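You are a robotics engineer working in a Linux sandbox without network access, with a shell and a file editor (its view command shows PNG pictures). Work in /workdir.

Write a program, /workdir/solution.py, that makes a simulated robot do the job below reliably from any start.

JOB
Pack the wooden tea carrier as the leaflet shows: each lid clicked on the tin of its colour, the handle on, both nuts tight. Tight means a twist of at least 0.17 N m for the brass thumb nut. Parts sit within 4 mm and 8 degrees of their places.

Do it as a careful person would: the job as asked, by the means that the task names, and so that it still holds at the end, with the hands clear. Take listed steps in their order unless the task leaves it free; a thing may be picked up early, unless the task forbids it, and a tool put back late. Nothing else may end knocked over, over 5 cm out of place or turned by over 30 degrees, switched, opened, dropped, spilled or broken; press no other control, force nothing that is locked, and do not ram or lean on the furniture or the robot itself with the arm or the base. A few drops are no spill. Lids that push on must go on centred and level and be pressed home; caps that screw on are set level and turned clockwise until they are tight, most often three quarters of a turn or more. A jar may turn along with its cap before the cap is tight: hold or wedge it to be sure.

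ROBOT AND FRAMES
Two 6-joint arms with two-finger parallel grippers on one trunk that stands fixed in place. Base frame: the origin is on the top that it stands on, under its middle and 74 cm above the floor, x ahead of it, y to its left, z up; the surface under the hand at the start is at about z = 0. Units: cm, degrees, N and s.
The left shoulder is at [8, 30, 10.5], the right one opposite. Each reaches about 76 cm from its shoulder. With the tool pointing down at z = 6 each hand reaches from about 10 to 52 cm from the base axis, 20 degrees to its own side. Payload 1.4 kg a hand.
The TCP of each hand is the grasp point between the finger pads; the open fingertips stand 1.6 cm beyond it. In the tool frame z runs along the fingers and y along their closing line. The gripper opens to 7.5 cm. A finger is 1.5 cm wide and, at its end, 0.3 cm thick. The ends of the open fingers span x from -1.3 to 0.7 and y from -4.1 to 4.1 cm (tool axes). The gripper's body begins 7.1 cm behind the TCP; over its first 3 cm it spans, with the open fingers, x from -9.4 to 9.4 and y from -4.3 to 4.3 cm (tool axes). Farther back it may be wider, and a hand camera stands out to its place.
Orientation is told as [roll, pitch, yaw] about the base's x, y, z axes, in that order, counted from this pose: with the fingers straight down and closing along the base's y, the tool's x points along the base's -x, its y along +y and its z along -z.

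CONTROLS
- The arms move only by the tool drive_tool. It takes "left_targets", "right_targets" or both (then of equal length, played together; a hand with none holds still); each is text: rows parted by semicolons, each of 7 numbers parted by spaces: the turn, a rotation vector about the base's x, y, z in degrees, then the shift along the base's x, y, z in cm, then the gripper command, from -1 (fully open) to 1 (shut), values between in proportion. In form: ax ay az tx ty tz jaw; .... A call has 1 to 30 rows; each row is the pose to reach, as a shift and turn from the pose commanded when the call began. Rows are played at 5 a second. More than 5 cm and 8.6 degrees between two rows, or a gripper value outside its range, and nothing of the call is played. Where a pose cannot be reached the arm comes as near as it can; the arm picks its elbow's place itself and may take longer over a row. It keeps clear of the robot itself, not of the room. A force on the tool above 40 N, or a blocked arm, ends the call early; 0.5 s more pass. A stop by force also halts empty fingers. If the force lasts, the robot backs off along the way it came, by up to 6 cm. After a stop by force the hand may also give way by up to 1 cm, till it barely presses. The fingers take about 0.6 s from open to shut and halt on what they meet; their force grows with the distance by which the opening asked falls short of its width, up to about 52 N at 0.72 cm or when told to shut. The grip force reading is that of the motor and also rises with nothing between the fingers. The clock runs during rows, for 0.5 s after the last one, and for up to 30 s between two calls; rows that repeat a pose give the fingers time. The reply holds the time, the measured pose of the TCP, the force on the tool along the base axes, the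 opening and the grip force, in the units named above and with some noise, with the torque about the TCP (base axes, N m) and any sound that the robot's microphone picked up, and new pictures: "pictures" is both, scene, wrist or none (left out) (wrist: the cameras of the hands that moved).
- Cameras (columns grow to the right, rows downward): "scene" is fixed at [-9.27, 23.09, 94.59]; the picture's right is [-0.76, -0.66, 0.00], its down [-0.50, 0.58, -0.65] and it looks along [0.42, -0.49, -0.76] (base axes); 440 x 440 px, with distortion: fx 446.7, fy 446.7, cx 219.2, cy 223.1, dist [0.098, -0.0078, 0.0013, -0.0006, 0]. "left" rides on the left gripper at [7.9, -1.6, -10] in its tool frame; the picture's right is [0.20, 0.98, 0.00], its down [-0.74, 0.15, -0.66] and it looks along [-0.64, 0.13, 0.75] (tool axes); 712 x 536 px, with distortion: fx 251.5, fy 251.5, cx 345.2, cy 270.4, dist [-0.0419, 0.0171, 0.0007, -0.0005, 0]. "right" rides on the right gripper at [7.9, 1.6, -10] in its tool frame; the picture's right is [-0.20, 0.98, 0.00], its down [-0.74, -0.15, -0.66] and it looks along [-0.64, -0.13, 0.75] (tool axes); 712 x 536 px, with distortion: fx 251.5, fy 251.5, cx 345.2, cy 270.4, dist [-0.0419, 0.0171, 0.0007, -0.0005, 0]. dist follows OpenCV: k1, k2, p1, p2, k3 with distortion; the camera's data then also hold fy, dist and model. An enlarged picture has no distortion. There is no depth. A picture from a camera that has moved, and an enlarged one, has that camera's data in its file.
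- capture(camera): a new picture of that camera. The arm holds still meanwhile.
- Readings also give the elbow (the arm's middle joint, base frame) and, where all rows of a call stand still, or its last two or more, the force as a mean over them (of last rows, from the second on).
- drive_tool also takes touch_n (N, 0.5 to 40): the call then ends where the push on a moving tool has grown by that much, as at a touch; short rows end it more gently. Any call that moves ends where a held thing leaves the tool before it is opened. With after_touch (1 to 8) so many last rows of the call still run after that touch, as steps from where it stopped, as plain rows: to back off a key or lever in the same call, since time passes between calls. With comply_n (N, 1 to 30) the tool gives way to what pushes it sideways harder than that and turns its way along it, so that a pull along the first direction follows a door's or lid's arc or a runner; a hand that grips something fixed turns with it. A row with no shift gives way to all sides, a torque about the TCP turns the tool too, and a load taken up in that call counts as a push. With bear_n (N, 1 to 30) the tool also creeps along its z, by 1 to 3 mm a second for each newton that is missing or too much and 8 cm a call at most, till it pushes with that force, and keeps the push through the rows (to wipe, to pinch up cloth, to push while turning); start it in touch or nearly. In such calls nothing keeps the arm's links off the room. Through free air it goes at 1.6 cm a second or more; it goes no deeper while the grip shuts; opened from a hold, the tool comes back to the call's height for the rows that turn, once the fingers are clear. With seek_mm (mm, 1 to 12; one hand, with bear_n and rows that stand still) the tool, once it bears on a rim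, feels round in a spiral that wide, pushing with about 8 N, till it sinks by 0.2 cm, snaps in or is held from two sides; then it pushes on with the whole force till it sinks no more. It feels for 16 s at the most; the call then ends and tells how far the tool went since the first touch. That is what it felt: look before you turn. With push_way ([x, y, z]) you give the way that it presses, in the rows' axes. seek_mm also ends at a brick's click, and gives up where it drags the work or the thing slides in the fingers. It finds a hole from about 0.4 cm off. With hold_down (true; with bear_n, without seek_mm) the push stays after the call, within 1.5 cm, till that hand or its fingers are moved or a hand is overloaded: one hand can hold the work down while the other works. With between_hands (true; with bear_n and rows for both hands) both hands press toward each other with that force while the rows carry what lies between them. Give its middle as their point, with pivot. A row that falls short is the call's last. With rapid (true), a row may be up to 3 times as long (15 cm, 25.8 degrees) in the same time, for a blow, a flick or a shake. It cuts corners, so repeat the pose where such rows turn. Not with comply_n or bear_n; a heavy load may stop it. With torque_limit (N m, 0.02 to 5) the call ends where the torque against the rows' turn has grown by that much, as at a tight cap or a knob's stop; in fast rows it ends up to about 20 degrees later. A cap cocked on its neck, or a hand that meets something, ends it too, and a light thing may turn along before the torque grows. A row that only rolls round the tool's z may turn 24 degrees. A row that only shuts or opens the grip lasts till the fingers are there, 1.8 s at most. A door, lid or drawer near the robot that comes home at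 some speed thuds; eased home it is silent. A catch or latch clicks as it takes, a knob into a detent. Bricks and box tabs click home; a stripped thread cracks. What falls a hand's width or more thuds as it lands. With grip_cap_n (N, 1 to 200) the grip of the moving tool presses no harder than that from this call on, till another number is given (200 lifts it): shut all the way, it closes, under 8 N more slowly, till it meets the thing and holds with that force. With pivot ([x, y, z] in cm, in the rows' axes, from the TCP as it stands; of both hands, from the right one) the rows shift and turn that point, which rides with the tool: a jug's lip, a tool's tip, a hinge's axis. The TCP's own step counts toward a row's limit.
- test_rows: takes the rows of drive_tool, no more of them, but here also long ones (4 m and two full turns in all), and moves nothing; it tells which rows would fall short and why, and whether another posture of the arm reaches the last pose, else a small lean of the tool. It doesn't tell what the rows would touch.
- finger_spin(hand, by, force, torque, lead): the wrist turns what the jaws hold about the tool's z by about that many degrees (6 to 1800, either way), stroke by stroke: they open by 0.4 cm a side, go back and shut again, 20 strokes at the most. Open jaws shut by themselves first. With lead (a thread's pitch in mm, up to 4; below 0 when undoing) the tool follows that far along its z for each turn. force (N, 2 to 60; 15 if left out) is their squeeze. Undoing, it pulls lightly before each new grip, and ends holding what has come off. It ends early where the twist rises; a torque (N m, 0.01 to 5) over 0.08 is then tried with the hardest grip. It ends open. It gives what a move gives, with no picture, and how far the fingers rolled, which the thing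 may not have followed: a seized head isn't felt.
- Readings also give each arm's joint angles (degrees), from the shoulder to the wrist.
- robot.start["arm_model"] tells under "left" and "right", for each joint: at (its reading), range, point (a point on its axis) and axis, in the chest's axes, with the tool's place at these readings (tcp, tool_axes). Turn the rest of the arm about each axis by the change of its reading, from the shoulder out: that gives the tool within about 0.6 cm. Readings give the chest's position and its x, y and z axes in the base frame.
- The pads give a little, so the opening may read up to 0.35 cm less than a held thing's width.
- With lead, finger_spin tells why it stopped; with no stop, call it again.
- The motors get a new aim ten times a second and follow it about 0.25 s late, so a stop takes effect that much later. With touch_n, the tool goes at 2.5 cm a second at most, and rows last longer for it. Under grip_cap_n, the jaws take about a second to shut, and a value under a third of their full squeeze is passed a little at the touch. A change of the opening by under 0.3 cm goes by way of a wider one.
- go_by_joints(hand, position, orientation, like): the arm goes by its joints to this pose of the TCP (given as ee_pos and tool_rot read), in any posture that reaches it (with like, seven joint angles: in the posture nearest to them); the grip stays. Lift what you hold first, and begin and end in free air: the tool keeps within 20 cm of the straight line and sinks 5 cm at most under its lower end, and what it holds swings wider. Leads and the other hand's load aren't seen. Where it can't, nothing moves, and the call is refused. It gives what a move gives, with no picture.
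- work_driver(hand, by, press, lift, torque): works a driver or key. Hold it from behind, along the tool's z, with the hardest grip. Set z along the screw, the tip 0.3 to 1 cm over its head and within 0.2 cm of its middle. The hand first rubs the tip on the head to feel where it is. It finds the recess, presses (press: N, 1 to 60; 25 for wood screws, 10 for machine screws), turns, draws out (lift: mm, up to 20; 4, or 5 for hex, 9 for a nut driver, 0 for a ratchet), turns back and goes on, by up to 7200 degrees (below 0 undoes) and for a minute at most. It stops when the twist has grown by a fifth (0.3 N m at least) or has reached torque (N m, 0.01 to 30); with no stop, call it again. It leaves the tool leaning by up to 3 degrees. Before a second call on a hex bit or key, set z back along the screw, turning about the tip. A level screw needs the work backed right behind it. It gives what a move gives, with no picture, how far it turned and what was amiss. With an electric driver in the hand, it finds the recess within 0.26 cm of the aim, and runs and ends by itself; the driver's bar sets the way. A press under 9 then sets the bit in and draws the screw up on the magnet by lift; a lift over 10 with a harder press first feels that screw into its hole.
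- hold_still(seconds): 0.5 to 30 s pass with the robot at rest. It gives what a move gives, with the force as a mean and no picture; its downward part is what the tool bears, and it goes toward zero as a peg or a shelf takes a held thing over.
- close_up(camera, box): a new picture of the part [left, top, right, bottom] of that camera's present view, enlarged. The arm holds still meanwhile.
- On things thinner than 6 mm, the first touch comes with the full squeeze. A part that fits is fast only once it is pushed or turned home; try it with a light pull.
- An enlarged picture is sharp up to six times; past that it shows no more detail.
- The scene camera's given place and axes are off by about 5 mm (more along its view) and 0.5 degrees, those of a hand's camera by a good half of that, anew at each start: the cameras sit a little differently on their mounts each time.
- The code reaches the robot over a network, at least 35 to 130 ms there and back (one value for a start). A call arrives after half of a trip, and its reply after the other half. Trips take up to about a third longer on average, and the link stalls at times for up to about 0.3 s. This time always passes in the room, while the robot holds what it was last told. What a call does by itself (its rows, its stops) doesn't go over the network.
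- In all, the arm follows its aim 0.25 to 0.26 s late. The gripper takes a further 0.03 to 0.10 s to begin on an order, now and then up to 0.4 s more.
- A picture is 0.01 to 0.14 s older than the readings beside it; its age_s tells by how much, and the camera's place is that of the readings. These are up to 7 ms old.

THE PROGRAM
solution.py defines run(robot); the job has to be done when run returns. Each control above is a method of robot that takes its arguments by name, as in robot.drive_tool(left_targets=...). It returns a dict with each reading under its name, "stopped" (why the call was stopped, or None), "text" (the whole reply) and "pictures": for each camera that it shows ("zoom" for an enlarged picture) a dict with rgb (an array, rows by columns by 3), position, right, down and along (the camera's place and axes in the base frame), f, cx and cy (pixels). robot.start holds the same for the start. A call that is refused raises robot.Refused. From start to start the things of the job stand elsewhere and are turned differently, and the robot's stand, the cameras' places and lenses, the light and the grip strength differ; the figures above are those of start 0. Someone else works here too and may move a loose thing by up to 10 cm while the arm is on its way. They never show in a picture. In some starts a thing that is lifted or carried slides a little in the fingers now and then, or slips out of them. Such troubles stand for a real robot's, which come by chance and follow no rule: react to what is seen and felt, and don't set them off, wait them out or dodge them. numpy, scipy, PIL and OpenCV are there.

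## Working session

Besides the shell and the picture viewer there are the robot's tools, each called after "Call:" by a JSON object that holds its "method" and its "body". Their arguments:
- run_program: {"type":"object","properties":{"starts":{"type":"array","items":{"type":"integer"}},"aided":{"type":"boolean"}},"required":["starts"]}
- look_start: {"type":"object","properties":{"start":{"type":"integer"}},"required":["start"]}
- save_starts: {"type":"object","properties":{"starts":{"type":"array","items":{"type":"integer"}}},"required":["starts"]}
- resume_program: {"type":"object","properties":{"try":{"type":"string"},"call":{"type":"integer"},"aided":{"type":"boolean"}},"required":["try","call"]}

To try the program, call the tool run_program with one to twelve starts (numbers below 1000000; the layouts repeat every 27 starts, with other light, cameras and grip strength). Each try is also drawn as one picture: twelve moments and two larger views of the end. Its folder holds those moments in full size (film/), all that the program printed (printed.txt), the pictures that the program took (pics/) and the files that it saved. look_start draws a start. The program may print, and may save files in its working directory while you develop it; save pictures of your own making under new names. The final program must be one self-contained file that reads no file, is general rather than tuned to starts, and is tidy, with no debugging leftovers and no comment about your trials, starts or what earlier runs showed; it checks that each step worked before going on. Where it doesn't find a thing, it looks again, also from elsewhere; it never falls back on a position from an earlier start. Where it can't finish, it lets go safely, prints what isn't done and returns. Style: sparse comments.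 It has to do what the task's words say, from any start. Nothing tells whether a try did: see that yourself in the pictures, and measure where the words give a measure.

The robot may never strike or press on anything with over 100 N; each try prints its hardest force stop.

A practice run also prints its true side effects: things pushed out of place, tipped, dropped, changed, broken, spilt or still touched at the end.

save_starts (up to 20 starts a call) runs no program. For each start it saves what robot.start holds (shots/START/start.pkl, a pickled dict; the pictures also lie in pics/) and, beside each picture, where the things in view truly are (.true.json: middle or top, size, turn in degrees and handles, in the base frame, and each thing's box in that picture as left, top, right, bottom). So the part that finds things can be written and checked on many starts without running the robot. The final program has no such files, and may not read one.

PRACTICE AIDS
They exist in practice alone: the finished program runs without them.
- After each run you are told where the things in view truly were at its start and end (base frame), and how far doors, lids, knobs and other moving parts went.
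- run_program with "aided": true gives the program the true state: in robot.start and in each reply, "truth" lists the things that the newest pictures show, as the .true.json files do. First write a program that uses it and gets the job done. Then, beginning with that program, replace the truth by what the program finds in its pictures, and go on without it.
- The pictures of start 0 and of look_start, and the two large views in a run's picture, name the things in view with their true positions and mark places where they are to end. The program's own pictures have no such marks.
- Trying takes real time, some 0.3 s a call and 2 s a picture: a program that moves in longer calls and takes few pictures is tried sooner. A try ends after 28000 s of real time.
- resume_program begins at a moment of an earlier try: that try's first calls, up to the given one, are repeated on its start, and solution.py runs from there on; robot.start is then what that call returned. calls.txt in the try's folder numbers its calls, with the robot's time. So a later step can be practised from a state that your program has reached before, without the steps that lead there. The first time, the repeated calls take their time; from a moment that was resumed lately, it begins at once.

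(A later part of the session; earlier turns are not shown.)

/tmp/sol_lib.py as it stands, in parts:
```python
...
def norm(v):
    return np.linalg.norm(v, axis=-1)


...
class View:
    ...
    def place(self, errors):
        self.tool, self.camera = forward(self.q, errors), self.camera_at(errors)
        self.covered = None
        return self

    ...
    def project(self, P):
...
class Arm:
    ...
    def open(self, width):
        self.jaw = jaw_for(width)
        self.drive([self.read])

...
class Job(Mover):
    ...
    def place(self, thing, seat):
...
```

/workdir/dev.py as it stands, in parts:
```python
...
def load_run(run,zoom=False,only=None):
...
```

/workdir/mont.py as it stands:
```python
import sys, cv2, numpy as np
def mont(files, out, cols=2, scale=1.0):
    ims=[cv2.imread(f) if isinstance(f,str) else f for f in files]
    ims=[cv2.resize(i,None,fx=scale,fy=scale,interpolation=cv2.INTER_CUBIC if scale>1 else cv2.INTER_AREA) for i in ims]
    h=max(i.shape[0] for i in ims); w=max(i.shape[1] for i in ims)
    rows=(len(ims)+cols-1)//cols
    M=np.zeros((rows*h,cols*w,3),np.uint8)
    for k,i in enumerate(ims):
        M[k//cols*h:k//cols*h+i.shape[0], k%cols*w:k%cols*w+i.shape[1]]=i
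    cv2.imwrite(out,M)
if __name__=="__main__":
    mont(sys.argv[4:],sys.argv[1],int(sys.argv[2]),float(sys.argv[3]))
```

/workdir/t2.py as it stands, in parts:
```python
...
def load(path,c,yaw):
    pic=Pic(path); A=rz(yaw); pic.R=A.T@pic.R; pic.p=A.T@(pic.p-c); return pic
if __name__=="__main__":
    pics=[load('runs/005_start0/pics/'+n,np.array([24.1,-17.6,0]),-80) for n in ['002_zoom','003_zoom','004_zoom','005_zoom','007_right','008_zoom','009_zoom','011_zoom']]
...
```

```bash
cd /workdir && cat src/i_job.py devtail.py dev.py off.py exp7.py t32.py
```

```text
# ---------------------------------------------------------------- getting about and looking

FAST, CARRY, SLOW = 3.8, 2.8, 1.6
NEAR_LOOKS = [(azimuth, -20, 104, 86, 90, 0) for azimuth in (-95, -60, -25, 12, 50)]
FAR_LOOKS = [(azimuth, 10, 68, 86, 90, 0) for azimuth in (35, 5, -25, -55)]
HIGH_LOOKS = [(-50, 15, 64, 86, 55, 100), (-10, 12, 68, 86, 60, 100), (25, 12, 68, 86, 70, 105),
              (25, 12, 68, 86, 120, -100), (-15, 12, 68, 86, 115, -105), (-50, 12, 68, 86, 115, -105)]
MORE_LOOKS = [(azimuth, -5, 86, 86, 90, 0) for azimuth in (40, 15, -10, -40, -70, -100)]


def looks_at(place):
    """Raised postures from which the hand camera sees this place on the table from different sides."""
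    azimuth, radius = heading(place - ARM_AXIS[:2]), norm(place - ARM_AXIS[:2])
    for swing, q5, q6, back in ((0, 90, 0, 12), (-25, 70, -75, 2), (25, 110, 75, 2), (12, 90, 0, 20), (-12, 90, 0, 4)):
        q2 = np.interp(radius - back, (8, 20, 30, 42), (-36, -14, 6, 26))
        yield np.clip(azimuth + swing, -100, 55), q2, 81 - q2, 86, q5, q6


class Looker:
    """Moves the hand safely and keeps the scene up to date. The grip is the held thing's pose in the tool's frame."""

    def __init__(self, robot):
        self.scene = Scene()
        self.arm = Arm(robot, self.scene)
        self.held, self.grip = None, None

    def planner(self, without=(), width=None):
        load = apply(self.grip, self.held.shape.skin()) if self.held else np.zeros((0, 3))
        return Planner(self.scene, self.arm, [self.held, *without], width or self.arm.width, load)

    def move(self, *legs, **options):
        self.arm.follow(*legs, **options)
        if self.held and self.arm.width < self.held.kind.width - 1.6:
            thing, self.held = self.held, None
            thing.lose(self.arm.tool[:2, 3])
            raise Mishap(f"the {thing.name} slipped out")
        if self.arm.stopped and not {"touch_n", "torque_limit"} & set(options):
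            raise Mishap(f"the arm was stopped ({self.arm.stopped})")

    def lift(self, height, pace=0.5):
        self.move((self.arm.line(shifted(self.arm.tool, height * Z)), pace), rest=0)

    def creep(self, T, touch, step=1.0):
        """Moves straight to T unless something is in the way. Friction alone may stop the arm, so it tries again."""
        for _ in range(6):
            before = self.arm.read[:3, 3]
            self.move((self.arm.line(T), step), touch_n=touch)
            if not self.arm.stopped:
                return True
            if norm(self.arm.read[:3, 3] - before) < 0.08:
                if touch > 11:
                    break
                touch += 4
        return False

    def way_up(self, planner):
        tool = self.arm.tool
        if tool[2, 3] > HOVER - 1:
            return self.arm.q[None]
        path = planner.rise(tool)[0]
        return self.arm.line(shifted(tool, (HOVER - tool[2, 3]) * Z)) if path is None else path[1:]

    def travel(self, q):
        """Goes up to the cruising height, then over to q."""
        planner = self.planner()
        up = self.way_up(planner)
        path, gap = planner.cross(up[-1], np.array(q, float))
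        note("   cross gap", round(gap, 2))  #DBG
        if gap < min(0.5, planner.clearance(up[-1:])[0] - 0.1):
            raise Mishap("the way isn't clear")
        self.move((up, SLOW), (path[1:], CARRY if self.held else FAST))

    def views_from(self, postures):
        for q in postures:
            if self.planner().clearance(np.array([q], float))[0] > 2.5:
                self.travel(q)
                yield self.arm.look()

    def survey(self):
        """Looks over the table, calibrates the arm on the carrier and finds the things."""
        arm, scene = self.arm, self.scene
        self.move(([arm.q + [0, -3, -14, (86 - arm.q[3]) / 2, 0, 0]], SLOW))
        views, cal = [], None
        for postures in (NEAR_LOOKS + FAR_LOOKS, MORE_LOOKS):
            for q in postures:
                self.move(([q], FAST))
                views.append(arm.look())
            cal, leaflet = calibrate(views), None
            if cal and (leaflet := find_leaflets([view.place(cal.errors) for view in views[2:]])):
                break
        if not leaflet:
            raise Mishap(f"the {'leaflet' if cal else 'carrier'} wasn't found")
        scene.cal, scene.walls = cal, [(leaflet, pose())]
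        for view in self.views_from(HIGH_LOOKS):
            views.append(view)
            self.track_carrier(view)
        scene.walls = [(find_leaflets([view.place(cal.errors) for view in views][2:]) or leaflet, pose())]
        scene.search(views, scene.missing())
        if scene.missing():
            views += self.views_from(MORE_LOOKS)
            scene.search(views, scene.missing())
        scene.bound(views)
        note("survey", scene.cal.state, leaflet.point, leaflet.normal, np.array(scene.walls[0][0].openings).ravel(), len(views), [t.name for t in scene.missing()])  #DBG

    def in_front(self, view):
        return self.scene.parts([self.held]) + ([(self.held.shape, view.tool @ self.grip)] if self.held else [])

    def track_carrier(self, view):
        """The carrier's pose as this view has it, or None if it isn't there; it also improves the calibration."""
        cal = self.scene.cal
        cal.loosen(0.03, 0.05)
        fit = cal.match(view, self.in_front(view))
        note("   carrier", view.number, round(fit.support, 2), fit.count, difference(fit.pose, cal.carrier), np.sqrt(np.diag(fit.cov)))  #DBG
        if fit.support < 0.55 or fit.count < 50:
            return None if fit.support < 0.4 and fit.expected > 70 else cal.carrier
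        relative = inverse(view.camera) @ fit.pose
        cal.learn(view, fit)
        return view.place(cal.errors).camera @ relative

    def find_carrier(self):
        """Finds the carrier anew after it has been moved."""
        scene, views = self.scene, []
        known, last = scene.cal, scene.cal.state[-3:]
        for view in self.views_from(looks_at(last[:2])):
            views.append(view)
            guess = guess_board(views, CARRIER, dark_wood)
            guess[2] = last[2] + (guess[2] - last[2] + 90) % 180 - 90
            for place in (last, guess):
                scene.cal = known.moved(place)
                fit = scene.cal.match(view, self.in_front(view), seeds=8)
                note("   refind", view.number, place, round(fit.support, 2), fit.count, difference(fit.pose, scene.cal.carrier))  #DBG
                if fit.support > 0.7 and fit.count > 120:
                    return scene.cal.learn(view, fit)
                scene.cal = known
        raise Mishap("the carrier wasn't found")

    def locate(self, thing):
        """Looks where a loose thing is now, and whether its neighbours still stand where they did."""
        scene = self.scene
        for _ in range(2):
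            view, T = self.arm.look(), thing.place
            for _ in range(3):
                before = T
                support, T, _ = examine([view], thing.kind, T, 0.3, scene.blockers([thing]))
                note("   locate", view.number, thing.name, round(support, 2), difference(T, thing.place))  #DBG
                if norm(difference(T, before)[:2]) < 0.15:
                    break
            if support > 0.4:
                thing.place = T
                break
        gone = [] if support > 0.4 else [thing]
        for other in scene.loose():
            blockers = scene.solids([other]) + [(CARRIER, scene.cal.carrier)]
            if (not gone and 0 < norm(other.place[:2, 3] - thing.place[:2, 3]) < 20
                    and share_seen(view, other.shape, other.place, blockers) > 0.9):
                support = examine([view], other.kind, other.place, 0.5, blockers)[0]
                note("      near", other.name, round(support, 2))  #DBG
                gone += [other] * bool(support < 0.25)
        for other in gone:
            other.lose(other.place[:2, 3])
            raise Mishap(f"the {other.name} isn't where it was")

    def track_grip(self, view):
        """Measures how the held thing sits in the fingers; it may have slid or swung."""
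        thing, axes = self.held, np.kron(np.eye(2), view.tool[:3, :3])
        cov = axes @ spread(0.25, 0.12, 0.25, 0.7, 2.5, 0.01 if thing.kind.circle else 1) @ axes.T
        blockers = [(CARRIER, self.scene.cal.carrier)] + posts(self.scene.cal.carrier)

        def fit_from(swing, slide):
            T = view.tool @ shifted(turned_about(self.grip, thing.kind.pad, turn(1, swing)), slide)
            lever = np.eye(6)
            lever[:3, 3:] = np.radians(np.cross(np.eye(3), T[:3, 3] - apply(view.tool, thing.kind.pad))).T
            return Fit([view], thing.shape, T, lever @ cov @ lever.T, 0.4, blockers)

        fit = fit_from(0, 0)
        note("   grip", view.number, round(fit.support, 2), fit.count, axes.T @ difference(fit.pose, view.tool @ self.grip))  #DBG
        if fit.support < 0.75:
            slides = 0.55 * np.array([0 * Z, Z, -Z, X, -X, 2 * Z])
            swings = range(-12, 13, 6) if fit.support > 0.5 else range(-42, 43, 7)
            best = max((fit_from(swing, slide) for swing in swings for slide in slides), key=lambda other: other.support)
            note("   regrip", round(best.support, 2), best.count, axes.T @ difference(best.pose, view.tool @ self.grip))  #DBG
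            fit = best if best.support > fit.support + 0.1 else fit
        if fit.support > 0.45:
            self.grip = inverse(view.tool) @ fit.pose
        return fit.support > 0.45

    def find(self, thing):
        """Looks for a lost thing, first around where it was last known to be, then all over the table."""
        sweeps = [(MORE_LOOKS + FAR_LOOKS + NEAR_LOOKS[::-1], TABLE)]
        if thing.last is not None:
            sweeps.insert(0, (looks_at(thing.last), (thing.last - 16, thing.last + 16)))
        for postures, area in sweeps:
            views = []
            for view in self.views_from(postures):
                views.append(view)
                if len(views) > 1:
                    self.scene.search(views[-5:], [thing], area)
                if thing.place is not None:
                    return True
        return False

    def seated(self, thing):
        """Whether the thing is seen in its seat, from where the hand is or from elsewhere."""
        scene = self.scene
        for view in itertools.chain([self.arm.look()], self.views_from(looks_at(scene.pose_of(thing)[:2, 3]))):
            carrier = self.track_carrier(view)
            T = (scene.cal.carrier if carrier is None else carrier) @ thing.seat
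            blockers = scene.solids([thing]) + [(CARRIER, scene.cal.carrier)]
            fit = Fit([view], thing.shape, T, spread(.15, .15, .3, 1.5, 1.5, .3), 0.3, blockers)
            note("   seated", view.number, round(fit.support, 2), fit.count, difference(fit.pose, T))  #DBG
            if fit.support > 0.5 and fit.count > 25 and abs(fit.pose - T)[:3, 3].max() < 0.33 and tilt(fit.pose) < 4:
                return True
        return False


# ================================================================ dev only
import pickle, time, traceback
np.set_printoptions(precision=2, suppress=True, linewidth=200)
_T0 = time.process_time()
_OUT = []


def note(*a):
    _OUT.append(" ".join(str(x) for x in a))


_CKPT, _BASE = [], [0]


def checkpoint(job):
    sc = job.scene
    _CKPT.append(dict(call=_BASE[0] + len(job.arm.robot.log) - 1, state=sc.cal.state.copy(), cov=sc.cal.cov.copy(), mount=job.arm.mount,
        things=[{k: v for k, v in vars(t).items() if k not in ("kind", "shape")} for t in sc.things],
        walls=[(w.point, w.normal) for w, _ in sc.walls[:2]], leaf=dict(vars(sc.walls[0][0]), foot=vars(sc.walls[0][0].foot)), gap=np.uint8(np.clip(sc.clutter[0][0].gap * 20, 0, 255)), jaw=job.arm.jaw,
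        held=job.held and sc.things.index(job.held), grip=job.grip, done=sum(t.done for t in sc.things)))
    note("CHECKPOINT", len(_CKPT) - 1, "call", _CKPT[-1]["call"], "done", _CKPT[-1]["done"])


def restore(robot, c):
    job = Job.__new__(Job); sc = job.scene = Scene(); arm = job.arm = Arm.__new__(Arm)
    sc.cal.state, sc.cal.cov = c["state"], c["cov"]
    for t, d in zip(sc.things, c["things"]): vars(t).update(d)
    sc.walls = [(Wall(*w), pose()) for w in c["walls"]]
    if "leaf" in c:
        lf = Leaflets.__new__(Leaflets); vars(lf).update(c["leaf"], foot=Wall(**c["leaf"]["foot"])); sc.walls[0] = (lf, pose())
    cl = Clutter.__new__(Clutter); cl.grid, cl.gap = Grid(*TABLE, 0.4), np.float32(c["gap"]) / 20; sc.clutter = [(cl, pose())]
    job.held, job.grip = (None if c["held"] is None else sc.things[c["held"]]), c["grip"]
    arm.robot, arm.scene, arm.mount, arm.jaw, arm.snapped = robot, sc, c["mount"], c["jaw"], False
    arm.take(robot.hold_still(seconds=0.5)); _BASE[0] = c["call"]
    robot.log[0]["mount"] = c["mount"]
    return job


class Recorder:
    def __init__(self, robot):
        self.robot, self.log, self.start, self.Refused = robot, [], robot.start, robot.Refused
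        self.shots = 0
        self.keep(robot.start, "start", {})

    def keep(self, rep, name, kw):
        e = {k: v for k, v in rep.items() if k != "pictures"}
        e["pictures"] = {c: {k: v for k, v in d.items() if k != "rgb"} for c, d in (rep.get("pictures") or {}).items()}
        for c, d in (rep.get("pictures") or {}).items():
            if c in ("right", "zoom"):
                d["number"] = "#%d" % self.shots
                self.shots += 1
        e.update(call=len(self.log), name=name, kw=kw)
        self.log.append(e)
        lines = [l for l in rep.get("text", "").split("\n") if not l.startswith(("left_", "right_", "time_s", "chest", "right joints"))]
        if lines and name not in ("start", "capture", "close_up", "test_rows") or rep.get("stopped"):
            note("   >> call", e["call"], name, "t", rep.get("time_s"), rep.get("right_ee_pos"), rep.get("right_force"), "|", " / ".join(lines).replace("the force on the tool changed by as much as was asked; the commanded pose now lies on the row's line, as far along as the tool got", "TOUCH"))
        return rep

    def __getattr__(self, name):
        return lambda **kw: self.keep(getattr(self.robot, name)(**kw), name, kw)


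_run = run


def run(robot):
    rec = Recorder(robot)
    try:
        _run(rec)
    except BaseException:
        note(traceback.format_exc())
        print(traceback.format_exc()[-200:])
    finally:
        pickle.dump(_CKPT, open("ckpt.pkl", "wb"))
        pickle.dump(rec.log, open("log.pkl", "wb"))
        open("notes.txt", "w").write("\n".join(_OUT) + "\n")
        print("calls", len(rec.log), "shots", rec.shots, "cpu", round(time.process_time() - _T0))
import glob, json, pickle, sys, os, time
import numpy as np, cv2
np.set_printoptions(precision=3,suppress=True,linewidth=170)
SRC="def note(*a): pass\ndef checkpoint(*a): pass\n"+"".join(open(f).read() for f in sorted(glob.glob("/workdir/src/*.py")))
open('/tmp/sol_lib.py','w').write(SRC); sys.path.insert(0,'/tmp')
from sol_lib import *
from mont import mont
def picture(path):
    d=json.load(open(path+'.json')); d['rgb']=cv2.imread(path+'.png')[...,::-1]; return d
def load_run(run,zoom=False,only=None):
    L=pickle.load(open(run+'/log.pkl','rb'))
    if 'mount' in L[0]: mount=L[0]['mount']
    else:
        m=L[0]['arm_model']['right']
        tool=pose(np.array(m['tcp'])+L[0]['chest position'],np.array(m['tool_axes']).T)
        mount=inverse(tool)@camera_pose(L[0]['pictures']['right'])
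    fr=iter(sorted(glob.glob(run+'/pics/*_right.json'))); fz=iter(sorted(glob.glob(run+'/pics/*_zoom.json'))); V=[]; w=7.5
    for e in L:
        w=e.get('right_grip_width',w)
        for key,it in (('right',fr),('zoom',fz)):
            if key in e['pictures']:
                f=next(it)[:-5]
                if key=='zoom' and (not zoom or e['kw']['camera']!='right'): continue
                if only is not None and len(V) not in only: V.append(None); continue
                v=View(picture(f),mount,w); v.name=os.path.basename(f); v.entry=e; V.append(v)
    return L,V
def truth(L):
    T={}
    for e in L:
        for t in e.get('truth',[]): T.setdefault((t['name'],round(t['centre'][0]/3) if 'glass' in t['name'] or 'nut' in t['name'] else 0,round(t['centre'][1]/3) if 'glass' in t['name'] or 'nut' in t['name'] else 0),t)
    return [t for t in T.values() if 'gift' not in t['name']]
def canvas(v,sc=1): return cv2.resize(np.ascontiguousarray(v.rgb[...,::-1]),None,fx=sc,fy=sc,interpolation=cv2.INTER_CUBIC)
def dots(im,v,P,sc=1,col=(0,255,0),r=12):
    for u in v.project(np.atleast_2d(P)):
        if abs(u).max()<5000: cv2.circle(im,(int(round(((u[0]+.5)*sc-.5)*16)),int(round(((u[1]+.5)*sc-.5)*16))),r,col,-1,cv2.LINE_AA,4)
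    return im
def overlay(im,v,shape,T,sc=1,col=(0,255,0),r=12):
    P=apply(T,shape.edges(apply(inverse(T),v.eye))[0]); return dots(im,v,P[v.shows(P)],sc,col,r)
from dev import *
class ArmStub:
    def __init__(s, sc): s.scene=sc; s.q=np.array([0,-5,86,86,90,0.]); s.width=7.5
    def reaches(s,*a): return True
    @property
    def tool(s): return forward(s.q,s.scene.cal.errors)
def layout(s):
    T={}
    for c in ['scene','right','left']:
        for t in json.load(open(f'shots/{s}/pics/000_{c}.true.json'))['things']: T[(t['name'],tuple(t['centre']))]=t
    T=list(T.values())
    car=[t for t in T if 'carrier' in t['name']][0]
    sc=Scene(); sc.cal=Calibration([*car['centre'][:2],car['yaw']])
    for t in T:
        for th in sc.things:
            if th.place is None and (th.name in t['name']) and 'gift' not in t['name']:
                th.place=carrier_pose([*t['centre'][:2],t['yaw']]); break
    xs=[T[0,3] for _,T in sc.solids()]; ys=[T[1,3] for _,T in sc.solids()]
    sc.walls=[(Wall((max(xs)+6,0,0),(-.947,0,.32)),pose()),(Wall((0,min(ys)-9.5,0),Y),pose())]
    return sc
def fake_job(sc):
    job=Job.__new__(Job); job.scene=sc; job.held=None; job.grip=None; job.arm=ArmStub(sc)
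    return job
def from_ckpt(run,k):
    c=pickle.load(open(run+'/ckpt.pkl','rb'))[k]
    sc=Scene(); sc.cal.state, sc.cal.cov = c["state"], c["cov"]
    for t, d in zip(sc.things, c["things"]): vars(t).update(d)
    sc.walls = [(Wall(*w), pose()) for w in c["walls"]]
    if "leaf" in c:
        lf = Leaflets.__new__(Leaflets); vars(lf).update(c["leaf"], foot=Wall(**c["leaf"]["foot"])); sc.walls[0] = (lf, pose())
    cl = Clutter.__new__(Clutter); cl.grid, cl.gap = Grid(*TABLE, 0.4), np.float32(c["gap"]) / 20; sc.clutter = [(cl, pose())]
    return fake_job(sc)
def run(robot):
    job = Job(robot); job.survey(); sc = job.scene; checkpoint(job)
    rng = np.random.default_rng(1)
    def near(kind): return sorted(sc.of(kind), key=lambda t: norm(t.place[:2, 3] - ARM_AXIS[:2]))
    todo = near("glass")[:2] + near("tin")[:2] + near("infuser") + near("lid")[:3] + near("nut")
    for k, thing in enumerate(todo):
        try:
            for lost in sc.missing():
                if lost.mishaps == 0: job.find(lost)
            plan = job.easiest_pick(thing); job.pick(thing, plan)
            spot = job.free_spots(thing, ())[0]
            cost, T, path = job.plan_put(thing, inverse(job.grip), spot)
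            job.travel(path[-1])
            # release while moving sideways
            arm = job.arm
            goal = shifted(arm.tool, 7 * unit(np.cross(Z, arm.tool[:3, 3] - ARM_AXIS)) - (4 if k % 2 else 0) * Z)
            poses = forward(arm.line(goal))[1::2]
            rows = rows_for(poses, arm.read, 1.0).split(";")
            rows = [r if i < 1 else r.rsplit(" ", 1)[0] + " -1" for i, r in enumerate(rows)]
            job.held = None; arm.jaw = -1.0
            arm.take(robot.drive_tool(right_targets=";".join(rows)))
            note("DROPPED", thing.name, arm.tool[:3, 3], arm.reply["text"].split("heard")[-1][:30] if "heard" in arm.reply["text"] else "")
            thing.lose(arm.tool[:2, 3]); thing.mishaps = 1
            for view in itertools.islice(job.views_from(looks_at(thing.last)), 3):
                note("VIEW", view.number)
            reply = robot.capture(camera="scene")
            if thing.kind.name != "nut":
                # keep the planner clear of it
                ts = [t for t in reply.get("truth", []) if thing.kind.name in t["name"] and (thing.colour in t["name"] or thing.kind.name in ("glass", "infuser"))]
                ts = [t for t in ts if all(norm(np.array(t["centre"][:2]) - o.place[:2, 3]) > 2.5 for o in sc.loose())]
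                for t in ts:
                    note("TRUE", t); sc.walls.append((Round([(4, 0, 0), (4, 7, 0)]), pose([*t["centre"][:2], 0])))
            checkpoint(job)
        except Mishap as m:
            note("MISHAP", m); job.recover(None)
    for view in job.views_from(MORE_LOOKS): note("VIEW", view.number)
from off import *
sc=Scene(); sc.cal=Calibration([30,10,0]); job=fake_job(sc)
def resting(shape,R,xy):
    P=shape.skin()@R.T; mid=R@(shape.height/2*Z)
    return pose([xy[0]-mid[0],xy[1]-mid[1],-P[:,2].min()],R)
def fgrip(kind,phi,h):
    R=hand_pose(np.zeros(3),0,phi)[:3,:3]; pad=np.array([0,0,np.clip(2.25-kind.shape.radius,kind.pad[2],1.1)])
    return pose(h*Z-R@pad,R)
def low(T,skin): return (apply(T,skin)[...,2]-0.025*norm(skin)).min(-1)
for name in ('tin','infuser','nut'):
    kind=KINDS[name]; th=sc.of(name)[0]; print(name)
    p=job.planner([th],kind.width+1.5)
    for r in (20,27,34,41,48,55):
        line=''
        for hd in range(0,360,30):
            az=-50; xy=(ARM_AXIS+r*turn(2,az)@X)[:2]
            place=resting(kind.shape,turn(2,az+hd)@turn(1,90),xy); good=[]
            for phi in (54,60,-42,-48,-54):
                T=spun(place,kind.yaws)@fgrip(kind,phi,kind.height); T=T[low(T,p.skin)>.12]
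                if len(T) and p.rate(T,1.5,113).min()<3: good.append(phi)
            line+=f"{','.join(str(g//6) for g in good) or '-':>14}"
        print(r,line)
kind=KINDS['tin']; p=job.planner([],5.4)
for lean in (42,48,54,60,70,80,-42,-48,-54,-60,-70):
    out=[]
    for r in (22,28,34,40,46):
        T=hand_pose((ARM_AXIS+r*turn(2,-50)@X)*[1,1,0],np.arange(0,360,7.5),lean); T=shifted(T,max(4.7,.6-low(T[0],p.skin))*Z)
        c=p.rate(T,1.5,113); out.append(f"{c.min():5.2f}({(c<3).sum():2})")
    print(lean,T[0,2,3].round(1),*out)
```

```bash
cd /workdir && ls runs | tail -22 && for r in runs/02[0-3]_*; do grep -H -n "slipped out" $r/notes.txt; done; cat lg.py sv.py
```

```text
021_start2
021_start5
022_start27
022_start28
022_start30
022_start31
022_start33
022_start34
022_start35
022_start36
022_start37
022_start38
022_start39
022_start40
023_start54
023_start55
023_start57
023_start58
023_start60
023_start66
024_start2
024_start21
runs/023_start57/notes.txt:757:MISHAP the nut slipped out
runs/023_start58/notes.txt:338:MISHAP the red tin slipped out
runs/023_start58/notes.txt:462:MISHAP the yellow tin slipped out
runs/023_start66/notes.txt:555:MISHAP the red tin slipped out
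import pickle,sys,numpy as np
np.set_printoptions(precision=2,suppress=True,linewidth=200)
L=pickle.load(open(sys.argv[1]+'/log.pkl','rb'))
a=int(sys.argv[2]); b=int(sys.argv[3]) if len(sys.argv)>3 else None
for e in L[a:b]:
    kw=dict(e['kw']); rows=kw.pop('right_targets','').split(';')
    print(e['call'],e['name'],kw,len(rows),'['+rows[-1]+']','t',e.get('time_s'),e.get('right_ee_pos'),e.get('right_tool_rot'),'F',e.get('right_force'),'T',e.get('right_wrist_torque'),'w',e.get('right_grip_width'),e.get('right_grip_force'),(e.get('stopped') or '')[:70])
from dev import *
run=sys.argv[1]; L,V=load_run(run)
sc=float(os.environ.get('SC',1))
mont([canvas(V[int(i)],sc) for i in sys.argv[2:]],'v/a.png',int(os.environ.get('N',2)),1)grep: runs/022_start27/notes.txt: No such file or directory
grep: runs/022_start28/notes.txt: No such file or directory
grep: runs/022_start30/notes.txt: No such file or directory
grep: runs/022_start31/notes.txt: No such file or directory
grep: runs/022_start34/notes.txt: No such file or directory
grep: runs/022_start35/notes.txt: No such file or directory
grep: runs/022_start36/notes.txt: No such file or directory
grep: runs/022_start37/notes.txt: No such file or directory
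grep: runs/022_start38/notes.txt: No such file or directory
grep: runs/022_start39/notes.txt: No such file or directory
grep: runs/022_start40/notes.txt: No such file or directory
```

```bash
cd /workdir && grep -E "DROPPED|VIEW|TRUE|MISHAP|CHECKPOINT" runs/024_start2/notes.txt | cut -c1-230 | paste -s -d' ' | sed 's/DROPPED/\nDROPPED/g' | cut -c1-420; echo; grep -E "DROPPED|VIEW|TRUE|MISHAP|CHECKPOINT" runs/024_start21/notes.txt | cut -c1-230 | paste -s -d' ' | sed 's/DROPPED/\nDROPPED/g' | cut -c1-420
```

```text
CHECKPOINT 0 call 32 done 0 
DROPPED glass [ 29.14 -59.18  16.55] : thud VIEW #18 VIEW #19 VIEW #20 TRUE {'name': 'tea glass', 'centre': [25.3, -66.9, 2.1], 'size': [4.7, 4.7, 7.7], 'yaw': -1.0, 'tilt': 86, 'foot_top_z': [-0.5, 4.8]} CHECKPOINT 1 call 49 done 0 
DROPPED glass [ 46.2  -32.95  12.93]  VIEW #23 VIEW #24 VIEW #25 TRUE {'name': 'tea glass', 'centre': [44.4, -37.0, 3.8], 'size': [4.7, 4.7, 7.7], 'yaw': -99.0, 'tilt': 0, 'foot_top_z': [0.0, 7.7]} TRUE {'name': 'tea glass', 'centre': [25.3, -66.9, 2.1], 'size': [4.7, 4.7, 7.7], 'yaw': -1.0, 'tilt': 86, 'foot_top_z': [-0.5, 4.8]} CHECKPOINT 2 call 65 done 0 
DROPPED blue tin [ 20.14 -47.74  16.5 ] : thud VIEW #28 VIEW #29 VIEW #30 TRUE {'name': 'blue tin', 'centre': [17.2, -55.6, 2.4], 'size': [4.7, 4.7, 5.8], 'yaw': -170.0, 'tilt': 90, 'foot_top_z': [-1.0, 5.7]} CHECKPOINT 3 call 83 done 0 
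DROPPED green tin [ 15.57 -69.35  12.93] : thud VIEW #33 VIEW #34 VIEW #35 TRUE {'name': 'green tin', 'centre': [13.1, -77.8, 2.4], 'size': [4.7, 4.7, 5.8], 'yaw': 13.0, 'tilt': 90, 'foot_top_z': [-0.8, 5.5]} CHECKPOINT 4 call 99 done 0 
DROPPED infuser [ 45.21 -11.6   16.69] : thud VIEW #38 VIEW #39 VIEW #40 TRUE {'name': 'tea infuser', 'centre': [46.9, -10.4, 1.3], 'size': [2.5, 2.5, 7.8], 'yaw': 159.0, 'tilt': 90, 'foot_top_z': [-0.5, 3.0]} CHECKPOINT 5 call 117 done 0 
DROPPED green lid [ 15.13 -63.4   12.92] : thud VIEW #43 VIEW #44 VIEW #45 TRUE {'name': 'green lid', 'centre': [10.0, -60.5, 0.6], 'size': [5.2, 5.2, 1.2], 'yaw': 133.0, 'tilt': 180, 'foot_top_z': [0.0, 1.2]} CHECKPOINT 6 call 134 done 0 
DROPPED red lid [ 47.4  -42.63  16.61] : thud VIEW #48 VIEW #49 VIEW #50 TRUE {'name': 'red lid', 'centre': [44.7, -46.0, 0.6], 'size': [5.2, 5.2, 1.2], 'yaw': -19.0, 'tilt': 0, 'foot_top_z': [0.0, 1.2]} CHECKPOINT 7 call 150 done 0 
DROPPED blue lid [ 31.16 -48.8   12.84] : thud VIEW #53 VIEW #54 VIEW #55 TRUE {'name': 'blue lid', 'centre': [26.8, -51.7, 0.6], 'size': [5.2, 5.2, 1.2], 'yaw': -126.0, 'tilt': 0, 'foot_top_z': [0.0, 1.2]} CHECKPOINT 8 call 167 done 0 
DROPPED nut [32.75 -4.15 16.46] : thud VIEW #58 VIEW #59 VIEW #60 CHECKPOINT 9 call 184 done 0 
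DROPPED nut [ 38.63 -58.29  12.91] : thud VIEW #63 VIEW #64 VIEW #65 CHECKPOINT 10 call 203 done 0 VIEW #66 VIEW #67 VIEW #68 VIEW #69 VIEW #70 VIEW #71

CHECKPOINT 0 call 32 done 0 
DROPPED glass [ 34.24 -43.77  16.52]  VIEW #18 VIEW #19 VIEW #20 TRUE {'name': 'tea glass', 'centre': [35.8, -52.5, 2.1], 'size': [4.7, 4.7, 7.7], 'yaw': -150.0, 'tilt': 86, 'foot_top_z': [-1.2, 5.4]} CHECKPOINT 1 call 49 done 0 
DROPPED glass [ 18.02 -59.03  13.05] : thud VIEW #23 VIEW #24 VIEW #25 TRUE {'name': 'tea glass', 'centre': [13.9, -60.3, 3.8], 'size': [4.7, 4.7, 7.7], 'yaw': 123.0, 'tilt': 0, 'foot_top_z': [0.0, 7.7]} TRUE {'name': 'tea glass', 'centre': [35.8, -52.5, 2.1], 'size': [4.7, 4.7, 7.7], 'yaw': -150.0, 'tilt': 86, 'foot_top_z': [-1.2, 5.4]} CHECKPOINT 2 call 66 done 0 
DROPPED blue tin [ 26.94 -44.83  16.39] : thud VIEW #28 VIEW #29 VIEW #30 TRUE {'name': 'blue tin', 'centre': [29.3, -49.1, 2.4], 'size': [4.7, 4.7, 5.8], 'yaw': -111.0, 'tilt': 90, 'foot_top_z': [-1.0, 5.7]} CHECKPOINT 3 call 84 done 0 
DROPPED red tin [ 30.77 -61.9   12.85] : thud VIEW #33 VIEW #34 VIEW #35 TRUE {'name': 'red tin', 'centre': [35.5, -77.3, 2.4], 'size': [4.7, 4.7, 5.8], 'yaw': 8.0, 'tilt': 90, 'foot_top_z': [-0.6, 5.4]} CHECKPOINT 4 call 100 done 0 
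DROPPED infuser [ 41.03 -17.18  16.73] : thud VIEW #38 VIEW #39 VIEW #40 TRUE {'name': 'tea infuser', 'centre': [47.2, -18.7, 1.3], 'size': [2.5, 2.5, 7.8], 'yaw': 115.0, 'tilt': 90, 'foot_top_z': [-0.3, 2.8]} CHECKPOINT 5 call 116 done 0 
DROPPED green lid [ 30.95 -61.85  12.91] : thud VIEW #43 VIEW #44 VIEW #45 TRUE {'name': 'green lid', 'centre': [27.0, -63.8, 0.6], 'size': [5.2, 5.2, 1.2], 'yaw': -14.0, 'tilt': 180, 'foot_top_z': [0.0, 1.2]} CHECKPOINT 6 call 135 done 0 
DROPPED yellow lid [ 40.02 -24.47  16.38] : thud VIEW #48 VIEW #49 VIEW #50 CHECKPOINT 7 call 151 done 0 
DROPPED blue lid [ 40.12 -24.39  12.94] : thud VIEW #53 VIEW #54 VIEW #55 TRUE {'name': 'blue lid', 'centre': [40.0, -29.5, 1.6], 'size': [5.2, 5.2, 1.2], 'yaw': 71.0, 'tilt': 24, 'foot_top_z': [-0.4, 3.5]} CHECKPOINT 8 call 168 done 0 
DROPPED nut [32.67 -8.32 16.61] : thud VIEW #58 VIEW #59 VIEW #60 CHECKPOINT 9 call 184 done 0 
DROPPED nut [32.48 -8.18 13.01]  VIEW #63 VIEW #64 VIEW #65 CHECKPOINT 10 call 200 done 0 VIEW #66 VIEW #67 VIEW #68 VIEW #69 VIEW #70 VIEW #71
```

```bash
cd /workdir && sed -n 748,760p runs/023_start57/notes.txt | cut -c1-190; echo; sed -n 328,340p runs/023_start58/notes.txt | cut -c1-190; echo; sed -n 452,463p runs/023_start58/notes.txt | cut -c1-190; echo; sed -n 546,556p runs/023_start66/notes.txt | cut -c1-190; python3 sv.py runs/024_start2 18 28 38 43 58 64
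```

```text
   grip #146 0.89 36 [-0.03 -0.02 -0.09 -0.04  1.02  0.  ]
   carrier #146 0.98 116 [-0.03  0.01 -0.01  0.01  0.06 -0.  ] [0.02 0.02 0.05 0.15 0.15 0.13]
MISHAP the nut can't be put in place in this grip
put nut cost 0.11 q [-61.  15. 112.  55.  92.   3.] [-60.   9.  84.  86.  92.   3.]
   cross gap 1.94
   grip #147 0.93 34 [-0.01 -0.01  0.01 -0.05  0.37 -0.  ]
   carrier #147 1.0 44 [ 0.01 -0.07 -0.01 -0.08 -0.03  0.03] [0.1  0.01 0.1  0.23 0.19 0.13]
put nut cost 0.06 q [-61.  15. 112.  54.  92.   3.] [-60.  10.  84.  87.  92.   3.]
   >> call 640 drive_tool t 1215.0 [18.81, -53.63, 4.51] [-0.5, 0.8, -0.2] | stopped in row 12 (right hand): the held thing left the tool; the commanded pose is now the measured one
MISHAP the nut slipped out
CHECKPOINT 19 call 642 done 17
   cross gap 3.0
   cross gap 3.0

   locate #65 red tin 0.88 [0.08 0.03 0.   0.   0.   0.  ]
      near nut 0.74
      settle [-0.09  0.17 -0.57] 0.3
      settle [-0.   -0.    0.14] 0.3
      settle [-0.01 -0.02  0.13] 0.3
      settle [0.04 0.02 0.03] 0.4
   shut 4.59 24.6 [-0.05 -0.06  0.08  0.06 -0.19 -0.33]
put red tin cost 2.46 q [-45. -24. 138.  53.  94.  13.] [-45. -23. 112.  77.  95.  14.]
   cross gap 2.24
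   >> call 253 drive_tool t 456.8 [12.4, -70.5, 13.78] [-0.3, 1.2, -1.7] | stopped in row 9 (right hand): the held thing left the tool; the commanded pose is now the measured one
MISHAP the red tin slipped out
CHECKPOINT 8 call 255 done 7
   cross gap 3.0

      near yellow lid 0.92
      near nut 0.88
   locate #88 yellow tin 0.76 [ 0.05 -0.05  0.    0.    0.   -0.  ]
      near yellow lid 0.87
      settle [-0.06 -0.05 -0.26] 0.3
      settle [ 0.03 -0.03 -0.03] 0.4
   shut 4.57 24.3 [ 0.02 -0.02 -0.07  0.12 -0.12 -0.34]
put yellow tin cost 0.35 q [-45.  11. 108.  59.  92.   6.] [-45.  10.  84.  84.  92.   6.]
   cross gap 2.46
   >> call 348 drive_tool t 617.7 [15.51, -58.08, 16.24] [-0.3, 0.0, 0.7] | stopped in row 11 (right hand): the held thing left the tool; the commanded pose is now the measured one
MISHAP the yellow tin slipped out
CHECKPOINT 12 call 350 done 10

      settle [ 0.06  0.06 -0.32] 0.2
   >> call 418 drive_tool t 736.0 [9.23, -61.75, 5.55] [-0.1, -0.6, 1.1] | stops so far: 1, the hardest at 42 N
      settle [-0.01 -0.    0.01] 0.2
   >> call 419 drive_tool t 737.6 [9.22, -61.72, 5.48] [0.1, 1.6, 0.3] | stops so far: 1, the hardest at 42 N
   shut 4.61 21.2 [-0.    0.03 -0.08 -0.08 -0.08  0.19]
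put red tin cost 4.61 q [  3. -28. 141.  67.  91.  46.] [  3. -36. 119.  87.  91.  46.]
   cross gap 1.23
   >> call 422 drive_tool t 743.1 [15.06, -54.36, 24.63] [0.1, -0.6, -0.5] | stops so far: 1, the hardest at 42 N
   >> call 423 drive_tool t 746.2 [19.01, -31.65, 22.21] [0.5, 0.0, 1.3] | heard: thud / stops so far: 1, the hardest at 42 N / stopped in row 13 (right hand): the held thing left the tool; 
MISHAP the red tin slipped out
   >> call 424 drive_tool t 747.2 [19.07, -31.69, 22.27] [0.5, 0.4, -1.3] | stops so far: 1, the hardest at 42 N
```

View /workdir/v/a.png

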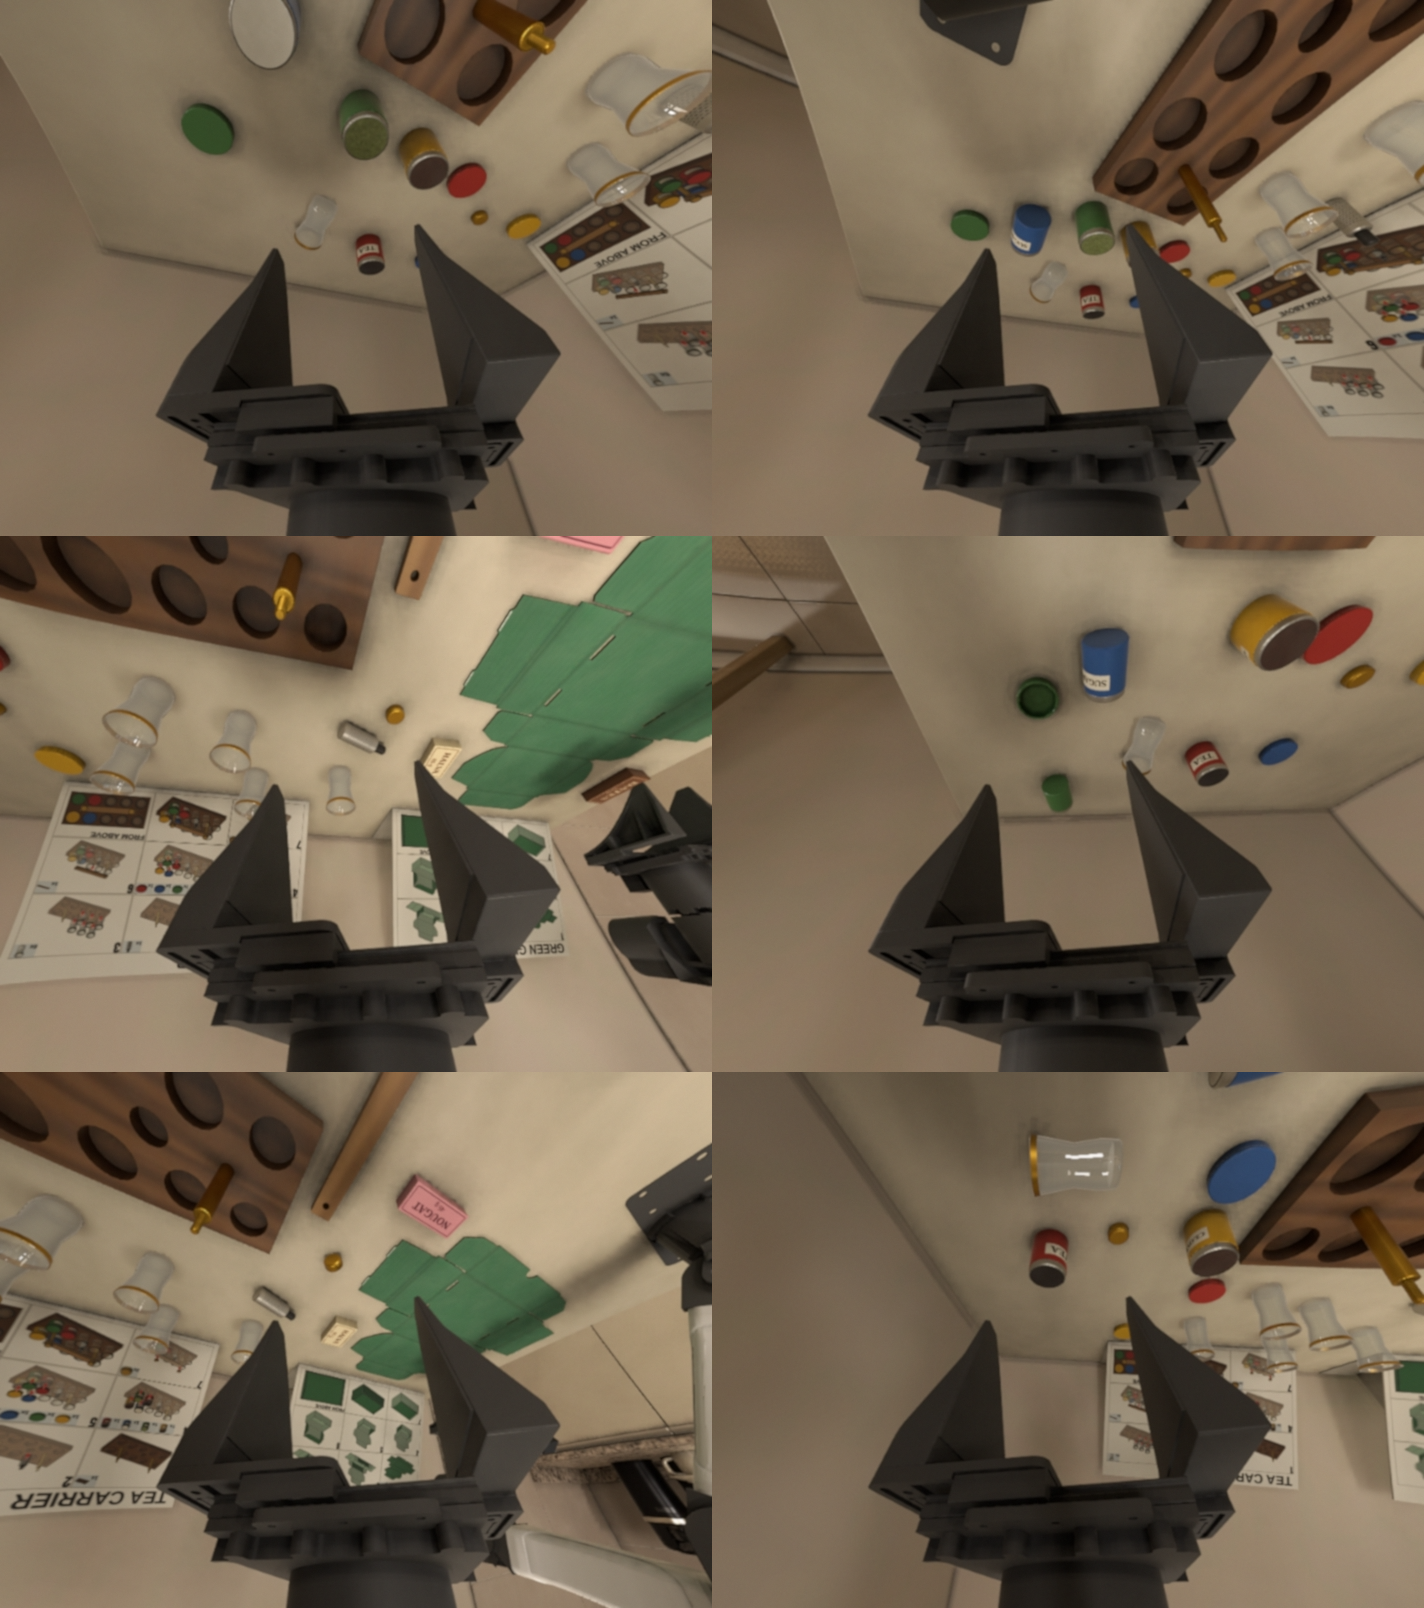

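```bash
cd /workdir && cat > crop.py <<'E'
from dev import *
def crops(run, k, items, half=4.0, size=240):
    cal=pickle.load(open(run+'/ckpt.pkl','rb'))[k]['state'][:-3]
    L,V=load_run(run,only={i for i,_ in items}); out=[]
    for i,p in items:
        v=V[i].place(cal); u=v.project(np.array([p],float))[0]; s=half*v.f/norm(v.eye-p)
        M=np.float32([[size/2/s,0,size/2-u[0]*size/2/s],[0,size/2/s,size/2-u[1]*size/2/s]])
        im=cv2.warpAffine(np.ascontiguousarray(v.rgb[...,::-1]),M,(size,size),flags=cv2.INTER_CUBIC)
        im=np.uint8(np.clip(im*1.4,0,255)); cv2.putText(im,str(i),(3,14),0,.5,(255,255,255)); out.append(im)
    return out
if __name__=='__main__':
    a=crops('runs/024_start2',-1,[(i,(10,-60.5,.6)) for i in (43,44,45)]+[(i,(33.5,-6,1)) for i in (58,59,60)]+[(i,(17.2,-55.6,2.4)) for i in (28,29,30)]+[(i,(46.9,-10.4,1.3)) for i in (38,39,40)])
    a+=crops('runs/024_start21',-1,[(i,(27,-63.8,.6)) for i in (43,44,45)]+[(i,(33,-10,1)) for i in (63,64,65)]+[(i,(29.3,-49.1,2.4)) for i in (28,29,30)]+[(i,(40,-29.5,1.6)) for i in (53,54,55)])
    mont(a,'v/a.png',6,1)
E
python3 crop.py
```

```text
(no output)
```

View /workdir/v/a.png

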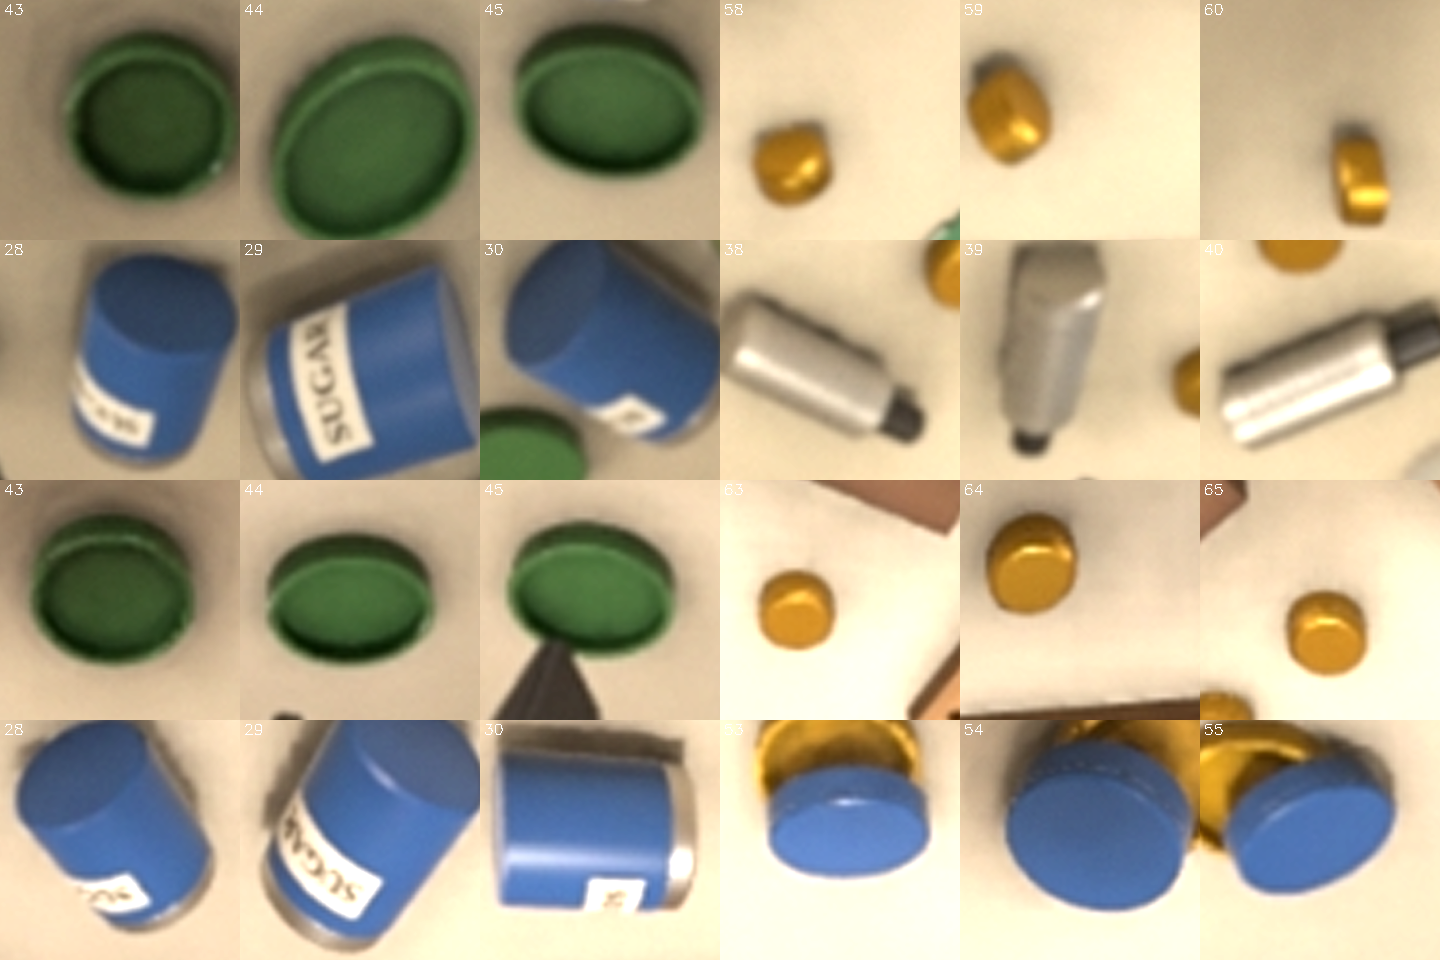

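```bash
cd /workdir && python3 sv.py runs/024_start21 58 60 63 65
```

```text
(no output)
```

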